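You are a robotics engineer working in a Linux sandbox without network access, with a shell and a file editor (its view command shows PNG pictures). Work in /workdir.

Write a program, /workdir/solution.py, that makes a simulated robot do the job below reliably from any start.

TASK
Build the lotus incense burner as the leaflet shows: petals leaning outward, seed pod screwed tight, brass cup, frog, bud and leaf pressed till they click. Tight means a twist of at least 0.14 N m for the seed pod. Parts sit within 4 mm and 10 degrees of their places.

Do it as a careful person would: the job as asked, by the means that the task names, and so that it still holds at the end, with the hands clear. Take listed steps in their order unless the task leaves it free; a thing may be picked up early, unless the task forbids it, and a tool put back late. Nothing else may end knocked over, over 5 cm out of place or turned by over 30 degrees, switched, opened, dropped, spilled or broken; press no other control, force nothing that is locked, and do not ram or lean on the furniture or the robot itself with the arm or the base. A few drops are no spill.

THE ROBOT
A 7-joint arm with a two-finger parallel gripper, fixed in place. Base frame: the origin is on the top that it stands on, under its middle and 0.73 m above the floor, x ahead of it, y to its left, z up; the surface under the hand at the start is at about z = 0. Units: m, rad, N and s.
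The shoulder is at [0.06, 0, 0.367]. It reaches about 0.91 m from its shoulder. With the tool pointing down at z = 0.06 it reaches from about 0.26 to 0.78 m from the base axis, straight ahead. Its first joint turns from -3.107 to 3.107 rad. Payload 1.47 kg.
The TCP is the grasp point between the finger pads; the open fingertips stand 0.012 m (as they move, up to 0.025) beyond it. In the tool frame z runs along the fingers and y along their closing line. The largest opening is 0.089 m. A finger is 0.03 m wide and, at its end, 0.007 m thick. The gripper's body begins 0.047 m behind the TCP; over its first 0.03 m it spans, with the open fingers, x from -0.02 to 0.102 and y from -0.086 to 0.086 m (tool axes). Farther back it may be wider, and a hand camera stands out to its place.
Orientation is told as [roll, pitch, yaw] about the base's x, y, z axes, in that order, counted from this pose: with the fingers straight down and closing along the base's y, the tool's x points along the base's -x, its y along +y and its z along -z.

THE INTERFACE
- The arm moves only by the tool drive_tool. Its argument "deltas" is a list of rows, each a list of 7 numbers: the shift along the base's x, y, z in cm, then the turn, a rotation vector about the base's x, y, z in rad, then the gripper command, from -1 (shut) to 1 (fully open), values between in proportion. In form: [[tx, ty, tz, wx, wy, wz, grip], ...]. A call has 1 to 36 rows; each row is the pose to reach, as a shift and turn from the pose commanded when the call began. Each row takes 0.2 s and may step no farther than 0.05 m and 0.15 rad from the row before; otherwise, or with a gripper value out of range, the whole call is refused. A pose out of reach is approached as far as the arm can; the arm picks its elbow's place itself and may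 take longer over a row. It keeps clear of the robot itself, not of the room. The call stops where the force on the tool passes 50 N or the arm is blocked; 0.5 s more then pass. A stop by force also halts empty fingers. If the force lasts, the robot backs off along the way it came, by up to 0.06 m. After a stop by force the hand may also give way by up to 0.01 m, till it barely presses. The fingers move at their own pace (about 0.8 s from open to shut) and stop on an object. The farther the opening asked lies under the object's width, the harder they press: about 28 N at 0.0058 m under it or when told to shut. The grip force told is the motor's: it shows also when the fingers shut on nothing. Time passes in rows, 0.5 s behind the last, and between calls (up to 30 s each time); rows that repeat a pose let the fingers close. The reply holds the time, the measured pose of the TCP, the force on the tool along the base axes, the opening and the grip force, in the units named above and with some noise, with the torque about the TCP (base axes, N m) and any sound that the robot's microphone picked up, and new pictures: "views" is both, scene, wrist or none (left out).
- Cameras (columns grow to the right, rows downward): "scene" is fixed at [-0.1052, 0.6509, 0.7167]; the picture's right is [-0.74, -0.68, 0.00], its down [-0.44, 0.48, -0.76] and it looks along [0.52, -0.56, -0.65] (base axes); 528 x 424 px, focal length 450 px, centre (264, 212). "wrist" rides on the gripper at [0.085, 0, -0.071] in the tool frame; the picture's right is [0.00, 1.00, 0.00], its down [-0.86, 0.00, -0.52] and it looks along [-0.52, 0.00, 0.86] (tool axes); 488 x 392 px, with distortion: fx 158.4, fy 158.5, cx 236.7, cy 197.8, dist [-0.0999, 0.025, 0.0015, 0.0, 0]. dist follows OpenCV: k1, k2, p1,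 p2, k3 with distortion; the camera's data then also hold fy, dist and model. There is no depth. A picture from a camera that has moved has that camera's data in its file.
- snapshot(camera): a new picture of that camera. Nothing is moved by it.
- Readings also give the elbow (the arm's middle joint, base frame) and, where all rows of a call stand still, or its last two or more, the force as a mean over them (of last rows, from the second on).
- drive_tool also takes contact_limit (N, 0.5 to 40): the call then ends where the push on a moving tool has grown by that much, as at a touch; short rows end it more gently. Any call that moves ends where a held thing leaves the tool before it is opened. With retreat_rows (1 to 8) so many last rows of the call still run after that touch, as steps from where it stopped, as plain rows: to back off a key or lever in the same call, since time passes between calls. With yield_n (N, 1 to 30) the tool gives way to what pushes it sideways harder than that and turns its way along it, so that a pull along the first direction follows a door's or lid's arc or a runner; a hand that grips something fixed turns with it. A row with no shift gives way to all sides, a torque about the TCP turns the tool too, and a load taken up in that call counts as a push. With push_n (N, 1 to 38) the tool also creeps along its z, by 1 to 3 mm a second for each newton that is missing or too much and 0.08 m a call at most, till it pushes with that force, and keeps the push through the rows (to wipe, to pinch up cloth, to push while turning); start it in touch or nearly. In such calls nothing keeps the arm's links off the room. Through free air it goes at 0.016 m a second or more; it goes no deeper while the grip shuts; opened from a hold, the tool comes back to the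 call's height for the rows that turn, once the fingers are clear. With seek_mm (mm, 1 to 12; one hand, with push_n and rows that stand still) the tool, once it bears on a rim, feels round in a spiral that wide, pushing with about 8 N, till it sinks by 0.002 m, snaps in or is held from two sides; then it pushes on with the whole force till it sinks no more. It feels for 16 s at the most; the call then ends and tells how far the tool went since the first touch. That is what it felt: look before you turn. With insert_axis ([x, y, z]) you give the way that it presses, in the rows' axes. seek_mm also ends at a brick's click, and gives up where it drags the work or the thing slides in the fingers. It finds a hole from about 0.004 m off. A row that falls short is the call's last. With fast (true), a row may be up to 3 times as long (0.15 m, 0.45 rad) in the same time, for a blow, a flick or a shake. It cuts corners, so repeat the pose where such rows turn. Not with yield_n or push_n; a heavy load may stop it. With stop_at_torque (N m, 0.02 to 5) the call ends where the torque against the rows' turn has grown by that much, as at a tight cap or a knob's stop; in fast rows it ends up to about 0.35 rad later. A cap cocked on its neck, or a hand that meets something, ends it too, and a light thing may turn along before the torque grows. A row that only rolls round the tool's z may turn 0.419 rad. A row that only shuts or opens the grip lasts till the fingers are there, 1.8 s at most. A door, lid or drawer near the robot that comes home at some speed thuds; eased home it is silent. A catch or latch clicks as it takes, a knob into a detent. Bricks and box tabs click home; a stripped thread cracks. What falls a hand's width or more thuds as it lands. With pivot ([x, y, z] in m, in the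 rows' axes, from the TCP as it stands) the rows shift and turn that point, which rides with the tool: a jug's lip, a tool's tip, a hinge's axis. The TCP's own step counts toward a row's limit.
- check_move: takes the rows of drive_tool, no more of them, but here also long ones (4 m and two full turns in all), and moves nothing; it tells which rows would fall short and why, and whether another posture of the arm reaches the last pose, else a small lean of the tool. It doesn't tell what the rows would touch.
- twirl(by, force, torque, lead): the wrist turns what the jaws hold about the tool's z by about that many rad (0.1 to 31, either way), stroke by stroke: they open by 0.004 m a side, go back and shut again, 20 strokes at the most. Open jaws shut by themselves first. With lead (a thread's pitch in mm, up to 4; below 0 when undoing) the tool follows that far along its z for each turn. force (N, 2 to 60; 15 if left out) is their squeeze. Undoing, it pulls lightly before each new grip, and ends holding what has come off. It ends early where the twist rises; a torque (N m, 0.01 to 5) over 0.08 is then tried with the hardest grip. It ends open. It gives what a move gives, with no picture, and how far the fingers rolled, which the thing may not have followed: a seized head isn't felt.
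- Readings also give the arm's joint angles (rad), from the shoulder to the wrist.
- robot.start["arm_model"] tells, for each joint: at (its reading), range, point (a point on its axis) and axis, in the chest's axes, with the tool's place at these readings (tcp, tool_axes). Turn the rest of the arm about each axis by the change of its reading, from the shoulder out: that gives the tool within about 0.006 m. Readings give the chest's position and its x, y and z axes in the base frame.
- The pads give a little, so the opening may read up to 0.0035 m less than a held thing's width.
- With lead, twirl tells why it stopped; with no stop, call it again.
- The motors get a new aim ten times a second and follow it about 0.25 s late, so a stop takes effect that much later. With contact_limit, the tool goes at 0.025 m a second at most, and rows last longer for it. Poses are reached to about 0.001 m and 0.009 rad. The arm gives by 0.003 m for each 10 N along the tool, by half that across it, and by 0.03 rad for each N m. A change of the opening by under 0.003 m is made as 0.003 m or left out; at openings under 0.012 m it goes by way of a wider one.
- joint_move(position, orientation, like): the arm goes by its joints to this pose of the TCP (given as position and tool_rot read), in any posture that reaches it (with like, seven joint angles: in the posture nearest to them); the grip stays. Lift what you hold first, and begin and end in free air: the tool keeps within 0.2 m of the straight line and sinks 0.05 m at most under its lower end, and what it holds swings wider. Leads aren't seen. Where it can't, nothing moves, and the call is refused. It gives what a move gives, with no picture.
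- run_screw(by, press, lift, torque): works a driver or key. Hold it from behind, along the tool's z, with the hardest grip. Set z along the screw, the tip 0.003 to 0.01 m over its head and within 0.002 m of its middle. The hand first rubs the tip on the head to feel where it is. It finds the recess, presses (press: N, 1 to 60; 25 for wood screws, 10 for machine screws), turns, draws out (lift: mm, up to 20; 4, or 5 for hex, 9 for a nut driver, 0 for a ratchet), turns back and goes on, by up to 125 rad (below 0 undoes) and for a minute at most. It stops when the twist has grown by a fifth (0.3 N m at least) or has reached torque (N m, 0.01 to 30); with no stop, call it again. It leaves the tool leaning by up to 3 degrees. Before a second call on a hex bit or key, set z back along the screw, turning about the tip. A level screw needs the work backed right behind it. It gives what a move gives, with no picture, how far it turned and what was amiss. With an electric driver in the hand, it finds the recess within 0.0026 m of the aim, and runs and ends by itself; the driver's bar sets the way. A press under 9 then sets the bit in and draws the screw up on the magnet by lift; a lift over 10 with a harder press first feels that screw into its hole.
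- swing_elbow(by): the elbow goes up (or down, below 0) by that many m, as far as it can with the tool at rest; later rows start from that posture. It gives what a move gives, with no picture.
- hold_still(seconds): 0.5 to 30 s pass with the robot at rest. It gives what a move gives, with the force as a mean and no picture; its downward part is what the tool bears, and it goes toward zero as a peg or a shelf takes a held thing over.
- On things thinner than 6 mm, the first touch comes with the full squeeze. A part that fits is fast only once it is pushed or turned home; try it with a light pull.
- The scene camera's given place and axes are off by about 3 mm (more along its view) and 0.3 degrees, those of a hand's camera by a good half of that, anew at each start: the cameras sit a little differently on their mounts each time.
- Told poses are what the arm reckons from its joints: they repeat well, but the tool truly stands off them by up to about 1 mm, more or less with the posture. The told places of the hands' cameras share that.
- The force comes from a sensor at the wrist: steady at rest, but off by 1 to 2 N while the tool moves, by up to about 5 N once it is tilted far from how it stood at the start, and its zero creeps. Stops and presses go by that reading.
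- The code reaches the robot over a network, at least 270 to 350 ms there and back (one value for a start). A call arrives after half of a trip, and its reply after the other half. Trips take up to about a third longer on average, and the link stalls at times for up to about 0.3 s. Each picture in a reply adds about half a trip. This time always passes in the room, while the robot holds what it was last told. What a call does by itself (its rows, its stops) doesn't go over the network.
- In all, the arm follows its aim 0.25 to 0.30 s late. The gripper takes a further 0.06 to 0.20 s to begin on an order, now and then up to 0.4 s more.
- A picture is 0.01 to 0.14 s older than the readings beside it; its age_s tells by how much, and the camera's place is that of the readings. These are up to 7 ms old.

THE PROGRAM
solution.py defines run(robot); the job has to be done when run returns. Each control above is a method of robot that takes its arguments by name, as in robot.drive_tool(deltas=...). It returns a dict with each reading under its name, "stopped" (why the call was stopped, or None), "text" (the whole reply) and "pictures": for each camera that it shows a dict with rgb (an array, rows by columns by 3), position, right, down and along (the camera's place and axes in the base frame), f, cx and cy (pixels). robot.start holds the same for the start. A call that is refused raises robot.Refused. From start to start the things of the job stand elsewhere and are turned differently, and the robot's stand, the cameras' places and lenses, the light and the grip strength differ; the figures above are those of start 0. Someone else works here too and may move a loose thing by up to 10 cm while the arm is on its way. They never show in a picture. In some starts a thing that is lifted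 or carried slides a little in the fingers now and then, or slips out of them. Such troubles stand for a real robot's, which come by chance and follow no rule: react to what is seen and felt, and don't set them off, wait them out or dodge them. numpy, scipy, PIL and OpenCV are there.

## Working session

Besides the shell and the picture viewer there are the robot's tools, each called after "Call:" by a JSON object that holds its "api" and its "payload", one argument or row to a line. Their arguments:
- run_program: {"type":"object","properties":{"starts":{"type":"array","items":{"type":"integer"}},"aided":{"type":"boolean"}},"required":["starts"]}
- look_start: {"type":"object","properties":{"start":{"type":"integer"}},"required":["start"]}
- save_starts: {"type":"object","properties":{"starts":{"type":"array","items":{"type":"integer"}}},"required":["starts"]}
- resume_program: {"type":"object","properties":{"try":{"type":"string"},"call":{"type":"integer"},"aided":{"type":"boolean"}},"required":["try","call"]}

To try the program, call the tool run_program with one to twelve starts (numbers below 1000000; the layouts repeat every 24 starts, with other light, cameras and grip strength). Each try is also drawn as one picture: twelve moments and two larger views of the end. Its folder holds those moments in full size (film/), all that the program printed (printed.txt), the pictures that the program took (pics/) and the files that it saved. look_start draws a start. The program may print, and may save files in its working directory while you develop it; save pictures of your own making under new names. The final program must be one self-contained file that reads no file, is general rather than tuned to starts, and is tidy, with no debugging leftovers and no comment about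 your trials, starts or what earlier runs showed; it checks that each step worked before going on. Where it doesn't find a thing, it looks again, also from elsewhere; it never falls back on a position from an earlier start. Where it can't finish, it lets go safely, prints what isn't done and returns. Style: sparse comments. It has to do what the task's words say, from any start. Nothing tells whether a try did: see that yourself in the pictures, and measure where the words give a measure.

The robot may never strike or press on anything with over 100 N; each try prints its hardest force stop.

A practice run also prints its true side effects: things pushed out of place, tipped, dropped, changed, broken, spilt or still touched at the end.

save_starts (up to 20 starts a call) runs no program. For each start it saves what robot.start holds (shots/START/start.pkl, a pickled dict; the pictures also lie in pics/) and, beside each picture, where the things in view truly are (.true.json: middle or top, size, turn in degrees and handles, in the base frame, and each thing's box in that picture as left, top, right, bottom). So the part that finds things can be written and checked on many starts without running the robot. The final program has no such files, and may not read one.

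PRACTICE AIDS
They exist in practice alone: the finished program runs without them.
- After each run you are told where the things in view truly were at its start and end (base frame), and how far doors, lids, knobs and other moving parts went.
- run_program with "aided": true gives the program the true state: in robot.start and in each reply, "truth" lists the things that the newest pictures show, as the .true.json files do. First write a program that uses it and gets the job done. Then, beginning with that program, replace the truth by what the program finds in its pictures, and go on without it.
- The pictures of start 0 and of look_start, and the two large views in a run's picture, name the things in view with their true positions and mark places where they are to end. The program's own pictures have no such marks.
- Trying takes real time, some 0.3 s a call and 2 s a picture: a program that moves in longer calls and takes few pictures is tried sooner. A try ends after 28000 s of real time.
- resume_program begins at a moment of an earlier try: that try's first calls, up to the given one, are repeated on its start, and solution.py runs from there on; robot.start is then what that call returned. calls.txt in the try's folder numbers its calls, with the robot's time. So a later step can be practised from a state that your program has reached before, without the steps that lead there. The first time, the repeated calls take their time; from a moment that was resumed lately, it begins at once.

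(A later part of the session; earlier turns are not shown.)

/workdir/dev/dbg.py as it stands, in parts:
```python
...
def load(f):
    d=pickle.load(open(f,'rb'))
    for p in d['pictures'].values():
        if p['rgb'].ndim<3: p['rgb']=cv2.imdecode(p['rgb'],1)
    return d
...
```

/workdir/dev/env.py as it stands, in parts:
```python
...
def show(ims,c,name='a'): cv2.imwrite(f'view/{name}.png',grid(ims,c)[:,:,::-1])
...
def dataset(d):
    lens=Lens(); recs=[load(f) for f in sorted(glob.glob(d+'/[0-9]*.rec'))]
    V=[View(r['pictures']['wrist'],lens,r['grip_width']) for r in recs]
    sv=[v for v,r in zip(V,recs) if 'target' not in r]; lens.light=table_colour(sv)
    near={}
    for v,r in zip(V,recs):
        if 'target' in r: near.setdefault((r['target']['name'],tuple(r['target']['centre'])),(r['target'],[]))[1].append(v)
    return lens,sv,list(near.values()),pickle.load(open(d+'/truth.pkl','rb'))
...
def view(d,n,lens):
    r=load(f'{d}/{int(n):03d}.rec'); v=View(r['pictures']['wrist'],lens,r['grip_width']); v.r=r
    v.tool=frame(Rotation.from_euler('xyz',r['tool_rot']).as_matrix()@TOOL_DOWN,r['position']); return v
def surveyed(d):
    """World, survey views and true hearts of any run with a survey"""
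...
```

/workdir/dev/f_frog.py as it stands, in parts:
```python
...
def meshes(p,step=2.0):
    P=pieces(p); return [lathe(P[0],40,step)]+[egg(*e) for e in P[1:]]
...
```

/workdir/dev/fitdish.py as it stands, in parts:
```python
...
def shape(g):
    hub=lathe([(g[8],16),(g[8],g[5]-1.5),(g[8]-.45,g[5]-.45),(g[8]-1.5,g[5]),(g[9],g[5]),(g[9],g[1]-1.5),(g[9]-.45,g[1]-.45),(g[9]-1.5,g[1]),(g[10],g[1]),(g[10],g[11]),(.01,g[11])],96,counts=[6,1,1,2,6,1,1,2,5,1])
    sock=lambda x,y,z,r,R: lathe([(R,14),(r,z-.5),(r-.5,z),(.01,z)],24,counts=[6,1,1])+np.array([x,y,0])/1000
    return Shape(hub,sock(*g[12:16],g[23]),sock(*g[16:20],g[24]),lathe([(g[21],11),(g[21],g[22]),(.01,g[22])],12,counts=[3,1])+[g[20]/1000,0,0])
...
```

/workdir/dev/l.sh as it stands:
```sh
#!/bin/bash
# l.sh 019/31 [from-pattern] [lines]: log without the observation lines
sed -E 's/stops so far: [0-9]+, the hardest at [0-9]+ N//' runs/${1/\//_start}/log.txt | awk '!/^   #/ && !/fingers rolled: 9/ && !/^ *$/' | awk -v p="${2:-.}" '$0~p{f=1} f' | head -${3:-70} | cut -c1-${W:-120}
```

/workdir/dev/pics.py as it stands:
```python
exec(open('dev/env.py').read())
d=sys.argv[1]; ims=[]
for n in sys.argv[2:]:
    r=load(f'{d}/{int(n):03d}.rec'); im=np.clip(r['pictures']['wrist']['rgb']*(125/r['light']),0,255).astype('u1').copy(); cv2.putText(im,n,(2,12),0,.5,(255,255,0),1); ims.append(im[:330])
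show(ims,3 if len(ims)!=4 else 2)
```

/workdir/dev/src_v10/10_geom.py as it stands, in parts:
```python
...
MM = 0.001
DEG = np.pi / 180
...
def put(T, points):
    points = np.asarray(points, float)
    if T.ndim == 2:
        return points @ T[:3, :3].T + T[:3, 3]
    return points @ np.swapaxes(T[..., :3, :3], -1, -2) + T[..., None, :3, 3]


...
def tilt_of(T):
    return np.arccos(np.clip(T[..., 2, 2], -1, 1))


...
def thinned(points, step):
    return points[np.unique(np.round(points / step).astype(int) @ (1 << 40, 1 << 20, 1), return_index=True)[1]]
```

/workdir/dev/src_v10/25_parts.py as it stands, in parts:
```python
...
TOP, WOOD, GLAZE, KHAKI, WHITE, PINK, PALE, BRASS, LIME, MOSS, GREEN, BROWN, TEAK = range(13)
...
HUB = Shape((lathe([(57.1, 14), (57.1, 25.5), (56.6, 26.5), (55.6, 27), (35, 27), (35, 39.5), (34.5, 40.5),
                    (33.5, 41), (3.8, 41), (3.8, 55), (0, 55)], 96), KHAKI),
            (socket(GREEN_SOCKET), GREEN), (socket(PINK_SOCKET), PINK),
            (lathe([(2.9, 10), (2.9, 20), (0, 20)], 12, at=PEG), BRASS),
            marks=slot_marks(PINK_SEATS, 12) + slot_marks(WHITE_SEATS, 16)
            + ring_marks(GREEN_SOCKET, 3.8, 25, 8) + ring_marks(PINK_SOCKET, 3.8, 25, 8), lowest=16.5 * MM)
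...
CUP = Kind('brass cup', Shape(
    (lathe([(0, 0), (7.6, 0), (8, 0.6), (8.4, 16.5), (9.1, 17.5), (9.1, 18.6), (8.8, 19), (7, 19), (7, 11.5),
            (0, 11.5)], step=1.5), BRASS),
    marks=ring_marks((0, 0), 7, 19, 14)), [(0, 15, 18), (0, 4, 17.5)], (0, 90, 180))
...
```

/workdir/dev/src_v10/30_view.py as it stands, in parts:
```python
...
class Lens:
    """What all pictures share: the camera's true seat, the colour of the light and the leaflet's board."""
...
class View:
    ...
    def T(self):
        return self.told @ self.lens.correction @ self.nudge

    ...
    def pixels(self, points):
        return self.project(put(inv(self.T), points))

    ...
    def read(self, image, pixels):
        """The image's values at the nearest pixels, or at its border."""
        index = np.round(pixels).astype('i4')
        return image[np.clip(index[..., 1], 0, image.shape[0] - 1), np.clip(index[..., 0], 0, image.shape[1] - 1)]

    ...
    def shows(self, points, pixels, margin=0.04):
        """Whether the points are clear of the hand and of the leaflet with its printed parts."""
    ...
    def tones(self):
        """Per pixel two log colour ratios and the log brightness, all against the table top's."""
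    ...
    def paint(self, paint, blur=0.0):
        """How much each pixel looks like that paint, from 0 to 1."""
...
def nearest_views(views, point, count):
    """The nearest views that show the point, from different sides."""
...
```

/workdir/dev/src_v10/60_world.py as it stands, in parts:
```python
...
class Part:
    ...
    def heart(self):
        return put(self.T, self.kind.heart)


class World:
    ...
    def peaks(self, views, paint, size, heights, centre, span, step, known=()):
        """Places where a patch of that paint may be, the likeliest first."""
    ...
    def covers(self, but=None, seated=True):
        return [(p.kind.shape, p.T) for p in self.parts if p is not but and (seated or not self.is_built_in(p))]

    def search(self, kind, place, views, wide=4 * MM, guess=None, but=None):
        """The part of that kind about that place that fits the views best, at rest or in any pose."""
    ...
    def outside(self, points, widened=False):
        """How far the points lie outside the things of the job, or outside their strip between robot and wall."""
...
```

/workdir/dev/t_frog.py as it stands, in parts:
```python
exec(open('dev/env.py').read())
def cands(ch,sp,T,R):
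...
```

View /workdir/view/a.png

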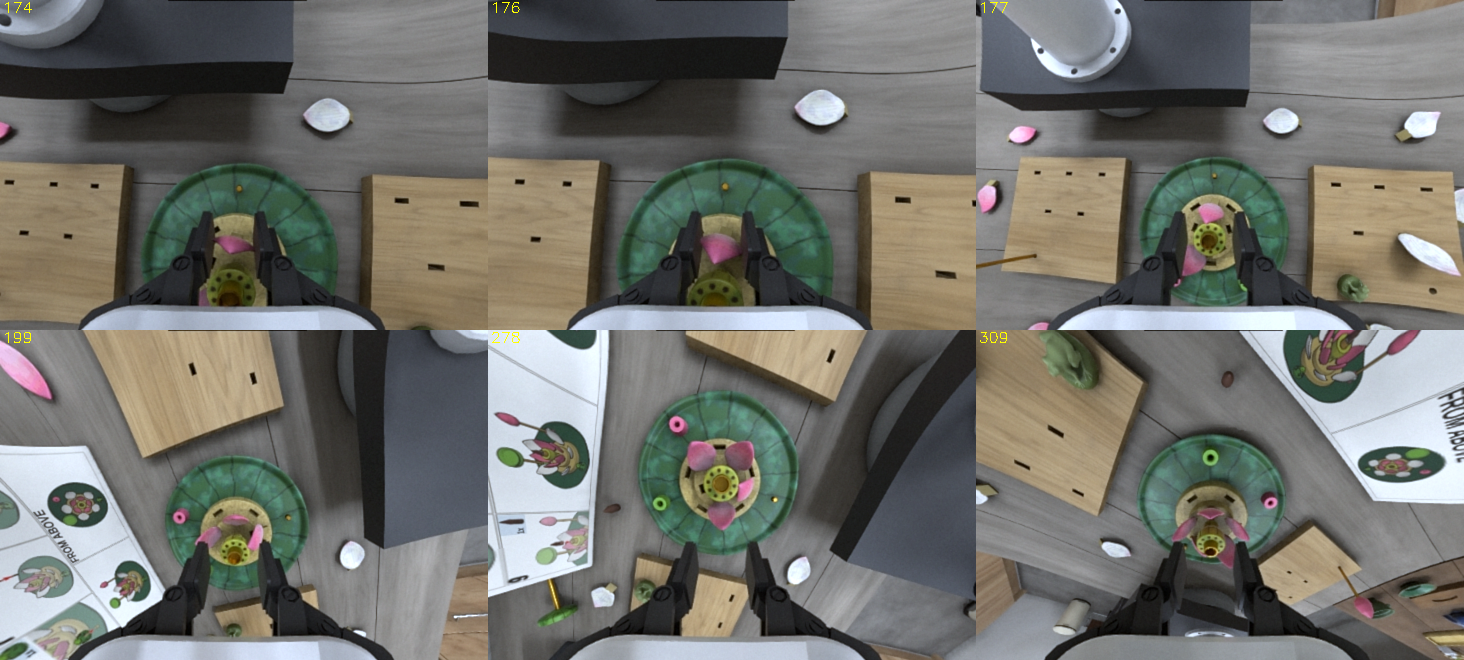

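```bash
cd /workdir && export OMP_NUM_THREADS=1; cat > dev/zoom.py <<'EOF'
exec(open('dev/env.py').read())
# zoom.py RUN x,y,z(mm) half n n ...
d='runs/'+sys.argv[1].replace('/','_start'); P=np.array([float(v) for v in sys.argv[2].split(',')])*MM; half=int(sys.argv[3]); ims=[]
lens=Lens()
for n in sys.argv[4:]:
    r=load(f'{d}/{int(n):03d}.rec'); p=r['pictures']['wrist']; v=View(p,lens,0.03)
    im=np.clip(p['rgb']*(125/r['light']),0,255).astype('u1')
    u,w=v.pixels(P[None])[0]; k=half*0.2/max(norm(v.T[:3,3]-P),0.05)
    M=np.array([[120/k,0,120-u*120/k],[0,120/k,120-w*120/k]])
    im=cv2.warpAffine(im,M,(240,240),flags=cv2.INTER_CUBIC); cv2.putText(im,n,(2,12),0,.5,(255,255,0),1); ims.append(im)
show(ims,6)
EOF
python dev/zoom.py 038/114 311,176,50 60 176 177 178 195 199 238 252 274 278 305 309 316 320 338 361 379 383 406 433 447 465 490 511
```

```text
(no output)
```

View /workdir/view/a.png

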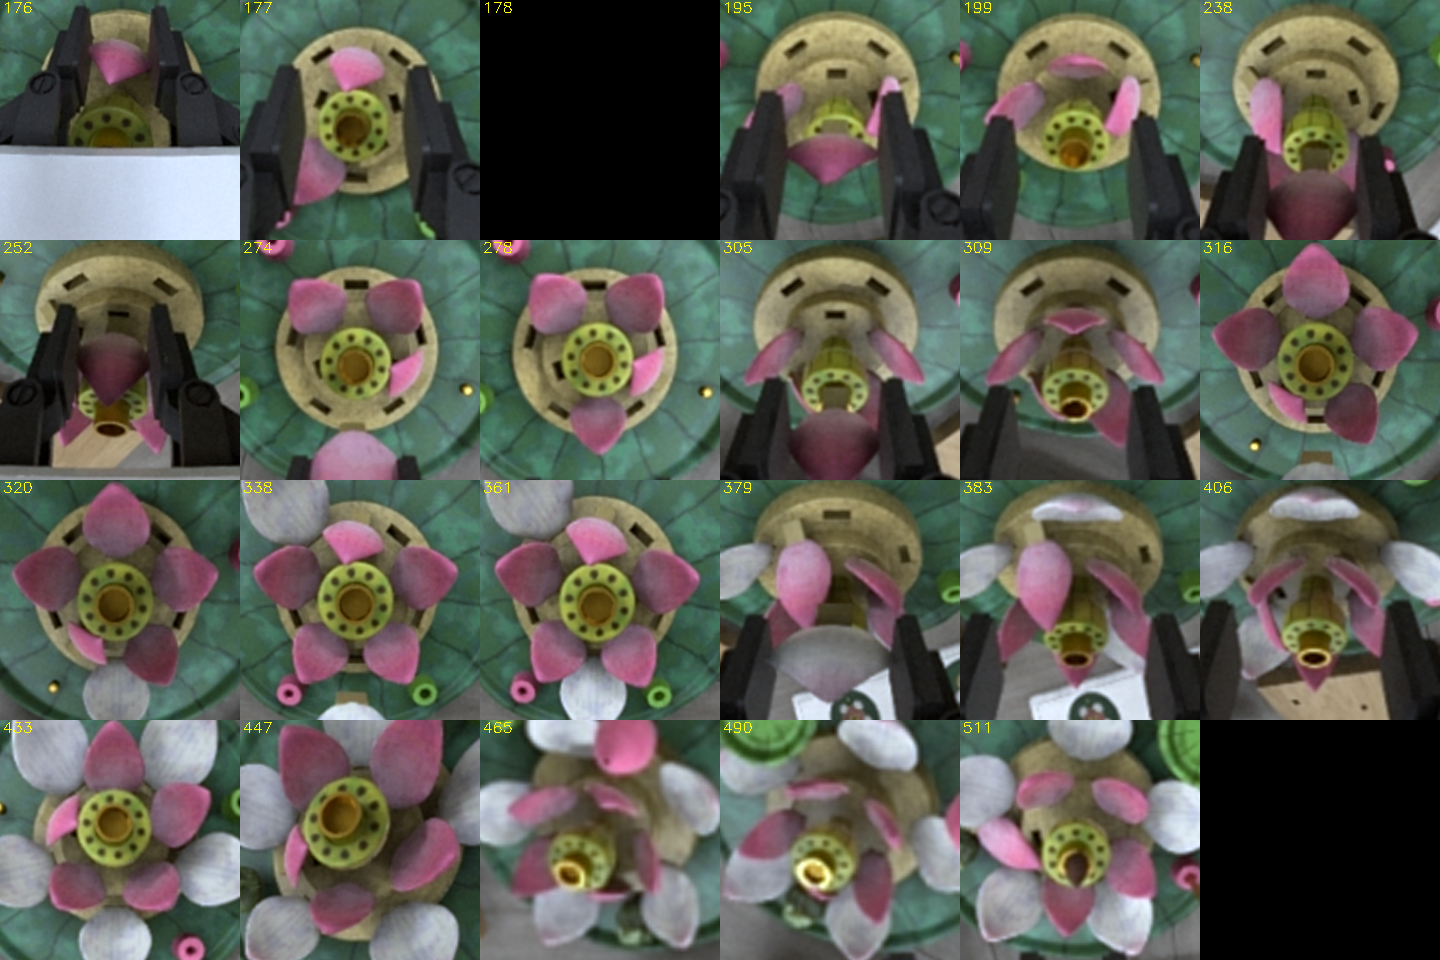

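```bash
cd /workdir && cat > dev/seatq.py <<'EOF'
import re,glob
rows=[]
for f in sorted(glob.glob('runs/03[68]_start*/log.txt')):
    L=open(f).read().split('\n'); last=None
    for i,l in enumerate(L):
        m=re.match(r'   #\d+ h.* s(\d+) f',l)
        if m: last=int(m[1])
        m=re.match(r'  seated #(\d+) s([\d.]+) m([-\d.]+)/',l)
        if m and L[i+1].startswith('TICK') and 'petal' in L[i+1]: rows.append((float(m[2]),last,float(m[3]),L[i+1].split()[1],f[5:-8],m[1]))
rows.sort(); print(len(rows))
for r in rows[:22]: print(r)
print()
for r in sorted(rows,key=lambda r:r[1])[:16]: print(r)
EOF
python dev/seatq.py; W=130 dev/l.sh 038/117 "" 48
```

```text
221
(0.51, 77, 0.6, 'pink', '036_start91', '104')
(0.54, 56, 0.27, 'white', '038_start129', '289')
(0.55, 24, 0.69, 'pink', '038_start114', '177')
(0.58, 61, 0.42, 'white', '036_start89', '293')
(0.58, 82, 0.49, 'pink', '038_start106', '237')
(0.62, 65, 0.45, 'white', '038_start100', '354')
(0.64, 73, 0.6, 'white', '038_start116', '239')
(0.64, 84, 0.32, 'white', '036_start105', '426')
(0.64, 86, 0.81, 'pink', '036_start88', '239')
(0.64, 90, 0.68, 'pink', '036_start105', '198')
(0.65, 76, 0.43, 'white', '036_start91', '312')
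(0.66, 72, 0.66, 'pink', '036_start109', '170')
(0.66, 76, 0.6, 'white', '036_start94', '545')
(0.66, 82, 0.53, 'white', '038_start116', '308')
(0.68, 72, 0.66, 'white', '038_start97', '416')
(0.68, 85, 0.7, 'pink', '038_start116', '176')
(0.68, 86, 0.63, 'white', '036_start95', '371')
(0.69, 72, 0.6, 'pink', '038_start129', '129')
(0.69, 73, 0.41, 'white', '038_start102', '195')
(0.69, 79, 0.4, 'white', '038_start102', '206')
(0.7, 78, 0.46, 'white', '036_start94', '523')
(0.71, 75, 0.78, 'pink', '038_start101', '174')

(0.55, 24, 0.69, 'pink', '038_start114', '177')
(0.86, 26, 0.87, 'pink', '036_start104', '131')
(0.79, 48, 0.45, 'pink', '036_start109', '82')
(0.82, 55, 0.79, 'pink', '038_start129', '177')
(0.54, 56, 0.27, 'white', '038_start129', '289')
(0.77, 56, 0.74, 'pink', '038_start129', '154')
(0.85, 57, 0.37, 'white', '036_start109', '240')
(0.88, 57, 0.6, 'pink', '038_start99', '109')
(0.9, 57, 0.88, 'white', '038_start117', '374')
(0.89, 59, 0.71, 'white', '036_start109', '181')
(0.96, 59, 0.48, 'pink', '036_start103', '78')
(0.79, 60, 0.64, 'pink', '038_start117', '263')
(0.89, 60, 0.76, 'pink', '038_start98', '135')
(0.89, 60, 0.82, 'pink', '038_start97', '230')
(0.9, 60, 0.7, 'white', '038_start100', '281')
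(0.94, 60, 0.46, 'white', '038_start97', '469')
survey 48.5 2 se88/2 bu80/3 le82/75 fr71/1 pi85/70 pi85/69 pi78/38 pi85/69 pi72/7 wh72/51 wh87/51 wh88/52 wh81/26 wh64/0 br52/90 i
#15 c33 t76 seed pod 376,-76,20 t2 y-97 m0.86 v2
  plan 0.2 dish 301,130,41 t0 y7 lean 9 8 pad 0,0,13  out 1s
  held #18 w36.9 s0.78 0.3,0.2,13.3 0,-1,-1
  seated #26 s0.62 m0.69/0.69 -0.1,-0.1,5.8 r -0.6,0.7,0.8
#27 c60 t128 seed pod 301,130,46 t1 y8 m0.69 v2
  down #28 lean 0 part -0.7,0.0,5.8 r -1.0,1.6,0.6
     fingers rolled: 0.768 stopped: the twist at the wrist rose to the torque asked for
  tight True [-0.04, 0.02, 0.26] [-0.9 -1.1  4.3] 4
TICK seed pod #31 c80 t253
#34 c88 t266 brass cup 374,654,11 t89 y2 m0.56 v2
  plan 10.9 spot 226,387,31 t90 y120 lean 20 0 pad 8,-0,21  in 11s
  confirm #34 0.6,-0.0,1.5
  confirm #36 -0.2,0.3,-1.5
  held #37 w16.9 s0.35 9.0,-1.2,22.8 -0,3,2
  grow 5 150
     heard: thud stopped: the held thing left the tool; the commanded pose is now the measured one
! #37 c110 advance the arm was stopped on its way
  found #40 481,420,-0 t0 y164 m0.48
#43 c121 t341 brass cup 491,416,-0 t3 y47 m0.51 v2
  plan 0.8 dish 301,130,76 t0 y3 lean 5 8 pad 0,-0,23  in 0s
  confirm #43 1.0,-0.8,-1.1
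  confirm #44 1.0,-0.6,-1.5
! #44 c127 advance the hand met something
! #46 forgot brass cup 492,417,-3 t12 y47
! #46 c136 advance the brass cup is not where it was
#49 c142 t386 brass cup 502,410,17 t80 y70 m0.51 v2
  plan 5.8 spot 221,395,22 t0 y0 lean 33 52 pad -0,-0,21  out 5s
  held #52 w15.1 s0.23 -0.4,0.4,20.8 -0,4,-0
     heard: thud
! #57 forgot brass cup 222,395,29 t0 y-63
! #57 c173 advance the brass cup is not where it was
#60 c180 t462 brass cup 168,429,17 t77 y56 m0.55 v2
  plan 1.9 dish 301,130,76 t0 y3 lean 63 15 pad -0,0,23  out 0s
! #59 c184 advance the grip is out of reach
     out of reach, approached as far as the arm can: row 2 (row 2: the arm is stretched; short by 0.006 m and 0.0 rad)
! #61 forgot brass cup 168,429,17 t77 y56
! #61 c195 advance the brass cup is not where it was
! #63 forgot brass cup 164,429,-0 t0 y-53
! #63 c202 advance the brass cup is not where it was
#66 c210 t517 brass cup 166,429,17 t74 y172 m0.55 v2
  plan 2.8 dish 301,130,76 t0 y3 lean 59 15 pad -0,0,23  out 0s
! #69 c224 advance the fingers closed to 6 mm, not on the brass cup
     out of reach, approached as far as the arm can: row 3 (row 3: the arm is stretched; short by 0.005 m and 0.0 rad)
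! #71 forgot brass cup 165,429,17 t74 y167
! #71 c238 advance the brass cup is not where it was
! #73 forgot brass cup 174,400,-0 t0 y-114
! #73 c245 advance the brass cup is not where it was
```

```bash
cd /workdir && export OMP_NUM_THREADS=1; for k in "brass cup" "incense cone" "frog" "seed pod" "leaf" "bud"; do echo "== $k"; for f in runs/03[0168]_start*/log.txt; do grep -E "^#[0-9]+ c[0-9]+ t[0-9]+ $k " $f | head -1 | sed -E 's/.* t([0-9]+) y.* m([-0-9.]+) .*/\2(\1)/'; done | sort | head -14 | tr '\n' ' '; echo; done; cat dev/t_survey.py; ls runs/038_start117 | grep -v '\.rec$' | tr '\n' ' ' | cut -c1-600; python dev/pics.py runs/038_start117 32 33 34
```

```text
== brass cup
0.55(3) 0.56(89) 0.63(1) 0.68(1) 0.68(2) 0.70(1) 0.72(1) 0.72(1) 0.72(4) 0.74(1) 0.75(1) 0.75(2) 0.76(180) 0.76(2) 
== incense cone
0.69(1) 0.79(1) 0.81(0) 0.82(0) 0.83(1) 0.85(1) 0.86(1) 0.87(1) 0.88(1) 0.89(0) 0.89(0) 0.89(0) 0.89(0) 0.89(1) 
== frog
0.74(0) 0.74(1) 0.76(0) 0.78(1) 0.78(2) 0.80(1) 0.80(6) 0.81(1) 0.81(2) 0.81(3) 0.82(1) 0.82(1) 0.82(1) 0.83(1) 
== seed pod
0.85(1) 0.85(1) 0.85(1) 0.86(0) 0.86(1) 0.86(1) 0.86(2) 0.87(1) 0.87(1) 0.87(1) 0.87(1) 0.87(1) 0.87(1) 0.87(2) 
== leaf
0.58(74) 0.60(74) 0.69(74) 0.70(73) 0.73(75) 0.75(74) 0.76(2) 0.76(2) 0.77(3) 0.78(1) 0.78(1) 0.78(2) 0.78(3) 0.78(75) 
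== bud
0.76(1) 0.76(1) 0.76(5) 0.76(6) 0.76(6) 0.77(1) 0.77(4) 0.78(6) 0.78(6) 0.79(5) 0.79(6) 0.79(6) 0.79(6) 0.79(6) 
exec(open('dev/env.py').read())
# replays the survey's computation on recorded views
for d in sys.argv[1:]:
    d='runs/'+d.replace('/','_start'); W0,V,_=surveyed(d); K0=state(d)[1]; t0=time.time()
    lens=W0.lens; lens.board=None; W=World(W0.chain,lens); W.dish=W0.dish
    W.find_leaflet(V); W.racks=W.find_racks(V)
    for kind,count in ((POD,1),(BUD,1),(LEAF,1),(FROG,1),(PINK_PETAL,5),(WHITE_PETAL,5),(CUP,1),(CONE,1)):
        W.discover(kind,V,count)
        for v in V: v.cache.clear()
    K=Clutter(W); K.carve(V)
    print(d,len(V),'leaflet',gap(W.leaflet,W0.leaflet),len(W.racks),'clutter',len(K.points),len(K0.points),f'{time.time()-t0:.0f}s')
    print('  ',' '.join(p.kind.name[:2]+f'{p.merit*100:.0f}({min(norm(p.heart-o.heart) for o in W0.parts)*1000:.0f})' for p in W.parts))
    show([heightmap(W0,K0.points),heightmap(W,K.points)],2,'s'+d[-2:])
015.state 027.state 034.state 043.state 049.state 060.state 066.state 085.state 093.state 109.state 113.state 124.state 135.state 147.state 158.state 169.state 243.state 254.state 266.state 294.state 305.state 317.state 332.state 343.state 354.state 365.state 377.state 388.state 399.state 410.state 421.state 425.state 438.state 442.state 455.state 459.state calls.txt end.state film film.png log.txt obs.pkl pics printed.txt solution.py survey.state 
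```

View /workdir/view/a.png

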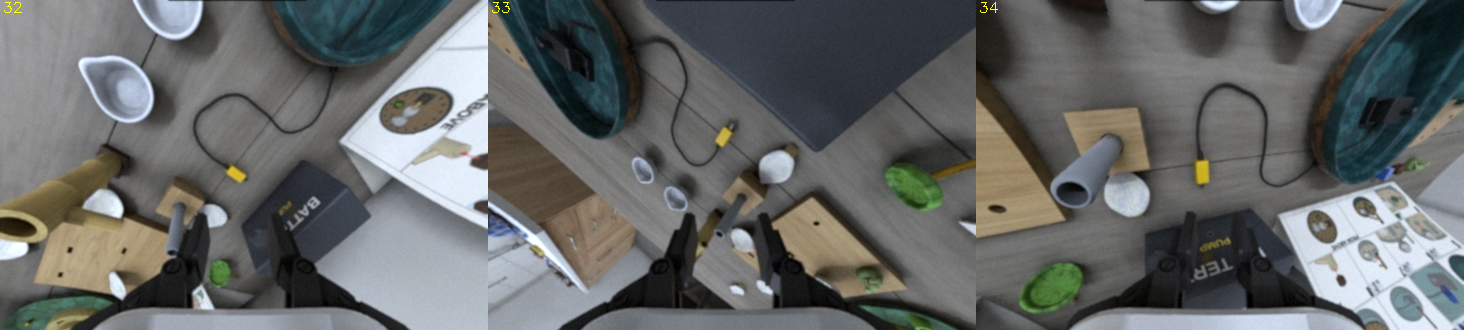

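```bash
cd /workdir && export OMP_NUM_THREADS=1; python dev/zoom.py 038/117 606,-137,8 40 1 2 3 4 5 6 7 8 9 10 11 12; cp view/a.png view/b.png; sed -n 1,60p src/25_parts.py; grep -n "^def \|^class \|    def " src/30_view.py; cat dev/env.py | cut -c1-220
```

```text
# ---------------------------------------------------------------- the parts

TOP, WOOD, GLAZE, KHAKI, WHITE, PINK, PALE, BRASS, LIME, MOSS, GREEN, BROWN, TEAK = range(13)
# Hue and its tolerance in degrees, range of saturation, range of brightness; all against the table top.
PAINTS = {TOP: (0, 90, 0, 0.05, -0.5, 0.25), WOOD: (-63, 5, 0.17, 0.33, -0.5, 0.5),
          GLAZE: (-157, 9, 0.2, 0.6, -0.7, 0.5), KHAKI: (-80, 3, 0.17, 0.45, -0.7, 0.6),
          WHITE: (90, 90, 0, 0.12, 0.36, 2), PINK: (23, 14, 0.2, 0.9, -0.8, 2), PALE: (40, 55, 0.08, 0.7, -0.5, 2),
          BRASS: (-72, 8, 0.42, 2, -1.7, 1), LIME: (-95, 4, 0.35, 2, -0.9, 0.8),
          MOSS: (-113, 6, 0.22, 0.5, -0.9, 0.5), GREEN: (-122, 6, 0.45, 1.2, -0.9, 0.6),
          BROWN: (-23, 10, 0.11, 0.36, -2, -0.4), TEAK: (-48, 14, 0.08, 0.45, -1.2, 0.3)}
RACK_TOP = 20 * MM
TAB = 13 * MM
PINK_SEATS = yawed((180 + 72 * np.arange(5)) * DEG) @ shift(25.5 * MM, 0, 41 * MM)
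WHITE_SEATS = yawed(72 * np.arange(5) * DEG) @ shift(46 * MM, 0, 27 * MM)
GREEN_SOCKET, PINK_SOCKET, PEG = (76.05, 55.25), (76.05, -55.25), (-88, 0)


def ring_marks(at, radius, z, count):
    outward = polar(np.arange(count) * 2 * np.pi / count)
    return list(np.stack([(outward * radius + (*at, z)) * MM, -outward], 1))


def slot_marks(seats, width):
    edge = [((s * 3, u * width, 0), (-s, 0, 0)) for s in (1, -1) for u in np.linspace(-0.33, 0.33, 5)]
    edge += [((u, s * width / 2, 0), (0, -s, 0)) for s in (1, -1) for u in (-0.8, 0.8)]
    return [(put(T, np.multiply(at, MM)), T[:3, :3] @ out) for T in seats for at, out in edge]


def socket(at):
    return lathe([(11.5, 13), (9.8, 24.5), (9.3, 25), (0, 25)], 24, at=at)


HUB = Shape((lathe([(57.1, 14), (57.1, 25.5), (56.6, 26.5), (55.6, 27), (35, 27), (35, 39.5), (34.5, 40.5),
                    (33.5, 41), (3.8, 41), (3.8, 55), (0, 55)], 96), KHAKI),
            (socket(GREEN_SOCKET), GREEN), (socket(PINK_SOCKET), PINK),
            (lathe([(2.9, 10), (2.9, 20), (0, 20)], 12, at=PEG), BRASS),
            marks=slot_marks(PINK_SEATS, 12) + slot_marks(WHITE_SEATS, 16)
            + ring_marks(GREEN_SOCKET, 3.8, 25, 8) + ring_marks(PINK_SOCKET, 3.8, 25, 8), lowest=16.5 * MM)
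DISH = Shape((lathe([(116, 0), (120, 14), (114, 15), (100, 11), (58, 10)], 120, 4), GLAZE),
             *zip(HUB.meshes, HUB.paints))
PINK_SLOTS = pose(at=np.array([(-75, -68, 20), (-75, 0, 20), (-75, 68, 20), (-5, -34, 20), (-5, 34, 20)]) * MM)
WHITE_SLOTS = pose(at=np.array([(-75, -74, 20), (-75, 0, 20), (-75, 74, 20), (0, -37, 20), (0, 37, 20)]) * MM)
PINK_HOLE, WHITE_HOLE = (75, -50), (80, 70)
PINK_RACK, WHITE_RACK = (Shape((slab(210, 220, 0, 20, (70, 70, 4)), WOOD), lowest=15 * MM,
                               marks=slot_marks(slots, width) + ring_marks(hole, 3.8, 20, 8))
                         for slots, width, hole in ((PINK_SLOTS, 12, PINK_HOLE), (WHITE_SLOTS, 16, WHITE_HOLE)))
PLATE = Shape((slab(280, 350, 0, 100) + (0, 0.04, 0), TOP))
LEAFLET = Shape((put(pitched(28.5 * DEG), slab(3, 420, 0, 301, (1, 50, 40))), WHITE))


class Kind:
    """A sort of part. Its z points up in the finished burner.

    holds are (x, z, width across y) of the places to grip it: the first to fit it, the second only to turn it over.
    lies are the tilts at which it rests; stem is how deep it stands in a rack.
    """

    def __init__(self, name, shape, holds, lies, stem=0.0, spins=True, round=True):
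        self.name, self.shape, self.spins, self.round = name, shape, spins, round and spins
        self.holds = [(np.array([x, 0, z]) * MM, width * MM) for x, z, width in holds]
3:class Lens:
6:    def __init__(self):
12:class View:
13:    def __init__(self, picture, lens, opening):
24:    def T(self):
27:    def kept(self, name, make):
32:    def project(self, local):
40:    def pixels(self, points):
43:    def rays(self, pixels):
48:    def inside(self, pixels, margin=0):
51:    def read(self, image, pixels):
56:    def hand_mask(self):
58:        def make():
71:    def shows(self, points, pixels, margin=0.04):
81:    def tones(self):
83:        def make():
96:    def paint(self, paint, blur=0.0):
98:        def make():
111:    def edges(self, at, normal, reach):
131:def twist(x):
135:def spread(T, slide, lift, tip, spin):
141:def fit(shape, T, prior, views, reaches, covers=(), ground=None, slack=0.25 * MM, calibrate=False):
193:def drift(shape, A, B, view):
202:def sunk(points, ground):
207:def cover_masks(view, covers, centre, size):
218:def likeness(shape, poses, views, blur, ground=None):
238:def drawn(view, things):
246:def halo(shape, T, view, covers):
255:def climb(merit, poses, pivot, steps, random, keep=24):
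270:def nearest_views(views, point, count):
280:def votes(views, paint, points, size, known=()):
295:def table_colour(views):
import glob,os,sys
os.chdir('/workdir')
exec(compile(''.join(open(f).read() for f in sorted(glob.glob('src/*.py')))+open('dev/dbg.py').read(),'src','exec'))
def grid(ims,c):
    ims=list(ims)
    while len(ims)%c: ims.append(np.zeros_like(ims[0]))
    return np.vstack([np.hstack(ims[i:i+c]) for i in range(0,len(ims),c)])
def show(ims,c,name='a'): cv2.imwrite(f'view/{name}.png',grid(ims,c)[:,:,::-1])
RUNS=sorted(glob.glob('runs/01[23]_start*'))
def dataset(d):
    lens=Lens(); recs=[load(f) for f in sorted(glob.glob(d+'/[0-9]*.rec'))]
    V=[View(r['pictures']['wrist'],lens,r['grip_width']) for r in recs]
    sv=[v for v,r in zip(V,recs) if 'target' not in r]; lens.light=table_colour(sv)
    near={}
    for v,r in zip(V,recs):
        if 'target' in r: near.setdefault((r['target']['name'],tuple(r['target']['centre'])),(r['target'],[]))[1].append(v)
    return lens,sv,list(near.values()),pickle.load(open(d+'/truth.pkl','rb'))
def truth_poses(t):
    K=KINDS[t['name']]; c=np.array(t['centre']); S=K.shape
    if 'petal' in t['name']: Rs=[yawed(t['yaw']*DEG)@pitched(t['tilt']*DEG)] if t['tilt']<100 else [yawed((t['yaw']+a)*DEG)@pitched(-t['tilt']*DEG) for a in range(0,360,10)]
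    elif K is FROG: Rs=[yawed((t['yaw']-90)*DEG)]
    else: Rs=[yawed(a*DEG)@pitched(t['tilt']*DEG) for a in (range(0,360,10) if t['tilt']>10 else [0])]
    return K,[shift(c)@R@shift(-S.centre) for R in Rs]
BYNAME={K.name:K for K in KINDS.values()}
def heightmap(W,pts,k=400):
    im=np.zeros((int(.9*k),int(1.5*k),3),'u1'); F=inv(shift(W.dish.T[:3,3])@yawed(heading(W.wall[:3,0])))
    def px(p): q=put(F,p); return np.c_[(.75-q[:,1])*k,(.45-q[:,0])*k].astype(int)
    pts=pts[np.argsort(pts[:,2])]
    cols=cv2.applyColorMap(np.clip(pts[:,2:]/.17*255,0,255).astype('u1'),cv2.COLORMAP_JET)[:,0,::-1]
    for p,c in zip(px(pts),cols): cv2.circle(im,tuple(map(int,p)),2,tuple(map(int,c)),-1)
    for sh,T in W.covers()+[(f.shape,f.T) for f in [W.dish,*W.racks]]+[(LEAFLET,W.leaflet),(PLATE,np.eye(4))]:
        cv2.polylines(im,[cv2.convexHull(px(put(T,sh.hull)).astype('i4'))],True,(255,255,255))
    cv2.circle(im,tuple(map(int,px(W.chain.foot[None])[0])),int(.066*k),(255,0,255))
    return im
def state(d,tag='survey'):
    s=pickle.load(open(f'{d}/{tag}.state','rb')); lens=Lens(); lens.light,lens.correction=s['light'],s['corr']
    W=World(Chain(load(d+'/start.rec')),lens); W.dish=Fixture(DISH,HUB,s['dish']); W.leaflet,W.wall=s['leaflet'],s['wall']; lens.board=W.leaflet@pitched(28.5*DEG)
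    W.racks=[Fixture(*[PINK_RACK if p else WHITE_RACK]*2,T) for p,T in s['racks']]
    for n,T,seat in s['parts']:
        p=Part(BYNAME[n],T,.8,.8); W.parts.append(p)
        if seat is not False: p.site=Site(W.dish,seat,0)
    W.haunts=s.get('haunts') or [p.heart for p in W.parts if p.kind is not CUP]
    K=Clutter(W); K.points=s['clutter'].astype(float); W.q=s['q']
    return W,K
def view(d,n,lens):
    r=load(f'{d}/{int(n):03d}.rec'); v=View(r['pictures']['wrist'],lens,r['grip_width']); v.r=r
    v.tool=frame(Rotation.from_euler('xyz',r['tool_rot']).as_matrix()@TOOL_DOWN,r['position']); return v
def surveyed(d):
    """World, survey views and true hearts of any run with a survey"""
    if os.path.exists(d+'/survey.state'):
        W,K=state(d); n=int(sorted(glob.glob(d+'/[0-9]*.state')+['z/015.x'])[0].split('/')[-1][:3])-2
        return W,[view(d,i,W.lens) for i in range(n)],{p.kind:p.heart for p in W.parts[::-1]}
    lens,V,near,truth=dataset(d); w=pickle.load(open(d+'/world.pkl','rb')); lens.correction=w[4]
    W=World(Chain(load(d+'/start.rec')),lens); W.dish=Fixture(DISH,HUB,w[0]); W.leaflet,W.wall=w[2],w[3]; lens.board=W.leaflet@pitched(28.5*DEG)
    W.racks=[Fixture(*[PINK_RACK if put(inv(W.leaflet),T[:3,3])[1]<0 else WHITE_RACK]*2,T) for T in w[1]]
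    W.parts=[Part(BYNAME[x[0]],x[1],.8,.8) for x in w[5]]
    W.haunts=[p.heart for p in W.parts if p.kind is not CUP]
    return W,V,{KINDS[t['name']]:np.array(t['centre']) for t in truth if t['name'] in KINDS}
```

View /workdir/view/b.png

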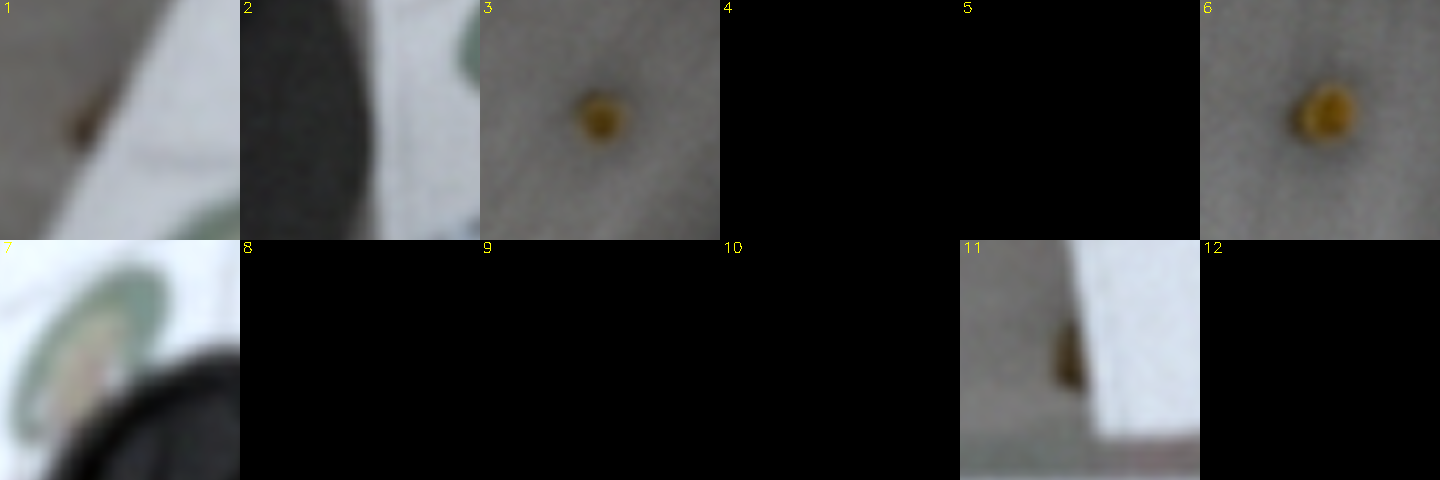

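```bash
cd /workdir && export OMP_NUM_THREADS=1; sed -n 81,110p src/30_view.py; sed -n 218,236p src/30_view.py; sed -n 246,254p src/30_view.py; sed -n 270,294p src/30_view.py; cat > dev/t_cup.py <<'EOF'
exec(open('dev/env.py').read())
def tone(part,views):
    pts=put(part.T,thinned(part.kind.shape.points,4*MM)); out=[]
    for v in views:
        at=v.pixels(pts); ok=v.shows(pts,at)&(v.read(v.paint(BRASS),at)>0.5)
        if ok.sum()>3: out.append(np.percentile(v.read(v.tones(),at)[ok][:,2],70))
    return np.median(out) if out else np.nan
for d in sorted(glob.glob('runs/03[68]_start*'))[int(sys.argv[1])::2]:
    W,V,_=surveyed(d); W.parts=[p for p in W.parts if p.kind is not CUP]; kind=CUP
    size = 2 * norm(np.ptp(kind.shape.meshes[0].reshape(-1, 3), axis=0)) / 3
    places=W.peaks(V,BRASS,size,[0.008,0.02,0.034,0.048],W.dish.T[:3,3],0.62,max(size/6,4*MM),W.covers()+[(HUB,W.dish.T)])
    out=[]
    for k,place in enumerate(places[:7]):
        near=nearest_views(V,place,3)
        if not near: continue
        p=W.search(kind,place,near,0.12*size+2*MM)
        if p.merit>0.33: out.append(f'[{k}:{p.heart[0]*1000:.0f},{p.heart[1]*1000:.0f} t{tilt_of(p.T)/DEG:.0f} m{p.merit:.2f} o{W.outside(p.heart)*1000:.0f} b{tone(p,near):.2f}]')
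    print(d[5:],' '.join(out),flush=True)
EOF
(timeout 500 python dev/t_cup.py 0 > /tmp/c0.txt 2>&1 & timeout 500 python dev/t_cup.py 1 > /tmp/c1.txt 2>&1; wait); cat /tmp/c0.txt /tmp/c1.txt
```

```text
    def tones(self):
        """Per pixel two log colour ratios and the log brightness, all against the table top's."""
        def make():
            logs = np.log(cv2.GaussianBlur(self.rgb.astype('f4'), (0, 0), 0.6) / self.lens.light.astype('f4') + 0.08)
            red, blue, level = logs[..., 0] - logs[..., 1], logs[..., 2] - logs[..., 1], logs.mean(-1)
            plain = (np.hypot(red, blue) < 0.08) & (np.abs(level) < 0.7) & ~self.hand_mask()
            small = (slice(None, None, 4),) * 2
            weight, around = plain[small].astype('f4'), 0.08
            for _ in range(3):
                total = cv2.GaussianBlur(weight, (0, 0), 7) + 0.02
                around = (cv2.GaussianBlur(weight * level[small], (0, 0), 7) + 0.02 * np.mean(around)) / total
                weight = plain[small] / (1 + ((level[small] - around) / 0.12) ** 4)
            return np.dstack([red, blue, level - cv2.resize(around, level.shape[::-1])])
        return self.kept('tones', make)

    def paint(self, paint, blur=0.0):
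        """How much each pixel looks like that paint, from 0 to 1."""
        def make():
            if blur:
                return cv2.GaussianBlur(self.paint(paint), (0, 0), blur)
            red, blue, level = np.moveaxis(self.tones(), -1, 0)
            hue, slack, low, high, dim, bright = PAINTS[paint]
            strength = np.hypot(red, blue)
            off = np.abs((np.arctan2(blue, red) - hue * DEG + np.pi) % (2 * np.pi) - np.pi)
            misfit = np.square(np.maximum(off - slack * DEG, 0) * strength / (0.015 + 0.06 * strength)) * (slack < 90)
            misfit += np.square((strength - np.clip(strength, low, high)) / (0.02 + 0.18 * low))
            misfit += np.square((level - np.clip(level, dim, bright)) / 0.09)
            return np.exp(-0.5 * misfit).astype('f4')
        return self.kept((paint, blur), make)

def likeness(shape, poses, views, blur, ground=None):
    """For each pose the seen area that has the shape's paints less that which has not, and the seen area."""
    points, normals, area, paints = shape.spots[:, :3], shape.spots[:, 3:6], shape.spots[:, 6], shape.spots[:, 7]
    area = area / area.sum()
    if ground:
        area = area * ~sunk(put(poses, points), ground)
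    score, total = np.zeros(len(poses)), np.full(len(poses), 1e-6)
    for view in views:
        T = (inv(view.T) @ poses).astype('f4')
        local = put(T, points)
        facing = -(normals @ np.swapaxes(T[:, :3, :3], 1, 2) * unit(local)).sum(-1)
        at = view.project(local)
        weight = area * np.maximum(facing, 0) * ~view.read(view.hand_mask(), at) / len(views)
        for paint in set(shape.paints):
            i = paints == paint
            score += (weight[:, i] * (1.5 * view.read(view.paint(paint, blur), at[:, i]) - 0.5)).sum(1)
        total += weight.sum(1)
    return score, total

def halo(shape, T, view, covers):
    """How much of the shape's main paint lies just outside its outline."""
    points, normal, length = shape.outline(view, T)
    at = view.pixels(put(T, points)) + 2.5 * normal
    length = length * (view.read(cover_masks(view, covers, put(T, shape.centre), shape.size), at) > 8)
    outside = view.read(drawn(view, [(shape, T)]), at) == 0
    return (length * outside * view.read(view.paint(shape.paints[0]), at)).sum() / (length.sum() + 1e-9)


def nearest_views(views, point, count):
    """The nearest views that show the point, from different sides."""
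    views = [v for v in views if v.shows(point, v.pixels(point)) and v.inside(v.pixels(point), 12)]
    chosen = []
    for view in sorted(views, key=lambda v: norm(v.T[:3, 3] - point)):
        if all(unit(view.T[:3, 3] - point) @ unit(v.T[:3, 3] - point) < 0.985 for v in chosen):
            chosen.append(view)
    return chosen[:count]


def votes(views, paint, points, size, known=()):
    """How well the views agree on a patch of that paint and about that size at the points, known things aside."""
    score, total = np.zeros(len(points)), np.zeros(len(points))
    for view in views:
        at, far = view.pixels(points), norm(points - view.T[:3, 3], axis=1)
        taken = drawn(view, [(shape, T) for shape, T in known if paint in shape.paints])
        image = view.paint(paint) * (1 - cv2.dilate(taken, np.ones((3, 3), 'u1')))
        blur = max(0.25 * size * view.focal[0] / (view.T[2, 3] + 0.05), 0.6)
        patch = cv2.GaussianBlur(image, (0, 0), blur) - cv2.GaussianBlur(image, (0, 0), 4 * blur)
        weight = view.shows(points, at) * np.minimum(0.4 / far, 1.2) ** 3
        score += weight * view.read(patch, at)
        total += weight
    return score / (total + 0.6)


036_start103 [0:439,296 t2 m0.84 o-103 b-0.56] [1:387,707 t90 m0.58 o150 b0.17] [2:230,625 t0 m0.38 o66 b-0.10] [3:387,707 t90 m0.58 o150 b0.17] [4:380,702 t40 m0.52 o145 b0.17]
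036_start105 [0:445,-363 t1 m0.87 o-0 b-0.47] [1:329,553 t1 m0.51 o147 b0.16] [2:183,475 t1 m0.45 o61 b-0.21] [3:336,554 t90 m0.58 o148 b0.20] [4:158,-112 t93 m0.42 o-114 b-1.03]
036_start88 [0:413,-34 t2 m0.85 o-60 b-0.29] [1:379,705 t90 m0.57 o150 b0.16] [2:232,632 t0 m0.40 o77 b-0.12]
036_start90 [0:532,-91 t1 m0.83 o-0 b-0.39] [1:379,701 t89 m0.53 o140 b0.15] [2:233,636 t0 m0.34 o55 b-0.00] [3:379,702 t88 m0.52 o140 b0.15]
036_start92 [0:353,-464 t1 m0.76 o0 b-0.61] [1:762,230 t1 m0.49 o146 b0.10] [2:605,280 t0 m0.39 o65 b-0.10] [3:762,230 t1 m0.47 o146 b0.11] [6:518,208 t0 m0.48 o-48 b-0.10]
036_start94 [0:35,-437 t0 m0.64 o-22 b-0.24] [1:731,194 t101 m0.59 o129 b0.16] [2:728,196 t1 m0.57 o128 b0.15] [3:576,242 t0 m0.42 o52 b-0.00] [4:368,78 t0 m0.38 o-57 b-0.09] [6:438,121 t11 m0.43 o-83 b-0.39]
038_start100 [0:474,-92 t1 m0.79 o-42 b-0.32] [2:237,726 t1 m0.37 o63 b-0.22] [5:231,-53 t113 m0.38 o-42 b-0.65]
038_start102 [0:-92,-421 t1 m0.80 o-0 b-0.34] [1:694,159 t1 m0.59 o143 b0.14] [2:538,211 t1 m0.43 o78 b-0.11] [3:539,211 t1 m0.42 o79 b-0.11]
038_start114 [0:532,-93 t1 m0.81 o0 b-0.37] [1:386,705 t90 m0.55 o146 b0.15]
038_start117 [0:604,-138 t1 m0.69 o114 b-0.46] [1:377,651 t0 m0.49 o86 b0.11] [2:386,654 t90 m0.54 o85 b0.12] [3:231,577 t1 m0.40 o60 b-0.16]
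038_start96 [0:172,-400 t1 m0.82 o-0 b-0.17] [1:377,553 t1 m0.57 o149 b0.14] [2:377,553 t1 m0.57 o149 b0.13] [3:234,480 t1 m0.39 o75 b-0.08]
038_start98 [0:155,-530 t1 m0.78 o-55 b-0.39] [1:628,85 t91 m0.59 o150 b0.17] [2:628,85 t90 m0.62 o150 b0.15] [3:464,140 t0 m0.43 o72 b-0.02]
036_start104 [0:450,-83 t1 m0.83 o-60 b-0.41] [1:378,653 t0 m0.45 o126 b0.12] [2:230,579 t0 m0.40 o69 b-0.11] [3:378,653 t0 m0.43 o126 b0.11] [4:378,653 t0 m0.47 o126 b0.12] [5:378,653 t0 m0.46 o126 b0.11]
036_start109 [0:458,-128 t0 m0.80 o-26 b-0.45] [1:383,604 t105 m0.60 o149 b0.16] [2:385,605 t90 m0.59 o149 b0.15] [3:230,528 t1 m0.42 o66 b0.03]
036_start89 [0:434,-218 t1 m0.86 o-16 b-0.29] [1:327,653 t0 m0.49 o101 b0.12] [2:327,653 t0 m0.49 o102 b0.12] [3:187,582 t0 m0.36 o66 b-0.27]
036_start91 [0:463,31 t2 m0.78 o-40 b-0.40] [1:384,652 t120 m0.62 o158 b0.17] [2:231,576 t1 m0.38 o54 b0.00] [3:384,653 t117 m0.61 o160 b0.15] [4:384,652 t123 m0.62 o158 b0.16] [5:384,649 t66 m0.54 o156 b0.17]
036_start93 [0:605,-137 t1 m0.83 o0 b-0.49] [1:377,653 t1 m0.53 o86 b0.15] [2:377,653 t0 m0.53 o86 b0.14] [3:237,579 t1 m0.42 o59 b-0.09]
036_start95 [0:250,-442 t1 m0.85 o-78 b-0.42] [1:733,-232 t1 m0.38 o79 b0.08] [2:802,-376 t126 m0.49 o147 b0.10]
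038_start101 [0:460,2 t1 m0.84 o-40 b-0.37] [1:384,705 t41 m0.56 o149 b0.13] [2:232,632 t0 m0.37 o76 b-0.03] [3:232,632 t0 m0.37 o76 b-0.04]
038_start106 [0:458,-50 t2 m0.85 o-88 b-0.42] [1:377,703 t0 m0.57 o148 b0.15] [2:377,703 t0 m0.57 o148 b0.14] [3:234,631 t0 m0.40 o76 b-0.09] [4:234,619 t65 m0.34 o64 b-0.06]
038_start116 [0:351,-464 t1 m0.76 o0 b-0.49] [1:763,231 t1 m0.53 o147 b0.12] [2:610,282 t0 m0.37 o69 b0.05] [3:763,230 t1 m0.53 o147 b0.12]
038_start129 [0:444,-364 t1 m0.68 o0 b-0.45] [1:334,555 t91 m0.65 o149 b0.16] [2:334,555 t91 m0.65 o149 b0.16] [3:181,479 t1 m0.40 o65 b-0.05]
038_start97 [0:252,-298 t1 m0.64 o-66 b-0.47] [1:701,227 t90 m0.58 o150 b0.17] [2:700,226 t90 m0.61 o150 b0.17] [3:542,278 t0 m0.43 o75 b-0.09]
038_start99 [0:341,-379 t1 m0.78 o-0 b-0.23] [1:335,607 t91 m0.60 o149 b0.15] [2:335,607 t91 m0.60 o149 b0.15] [3:182,531 t1 m0.39 o76 b-0.06] [4:336,605 t64 m0.50 o147 b0.14]
```

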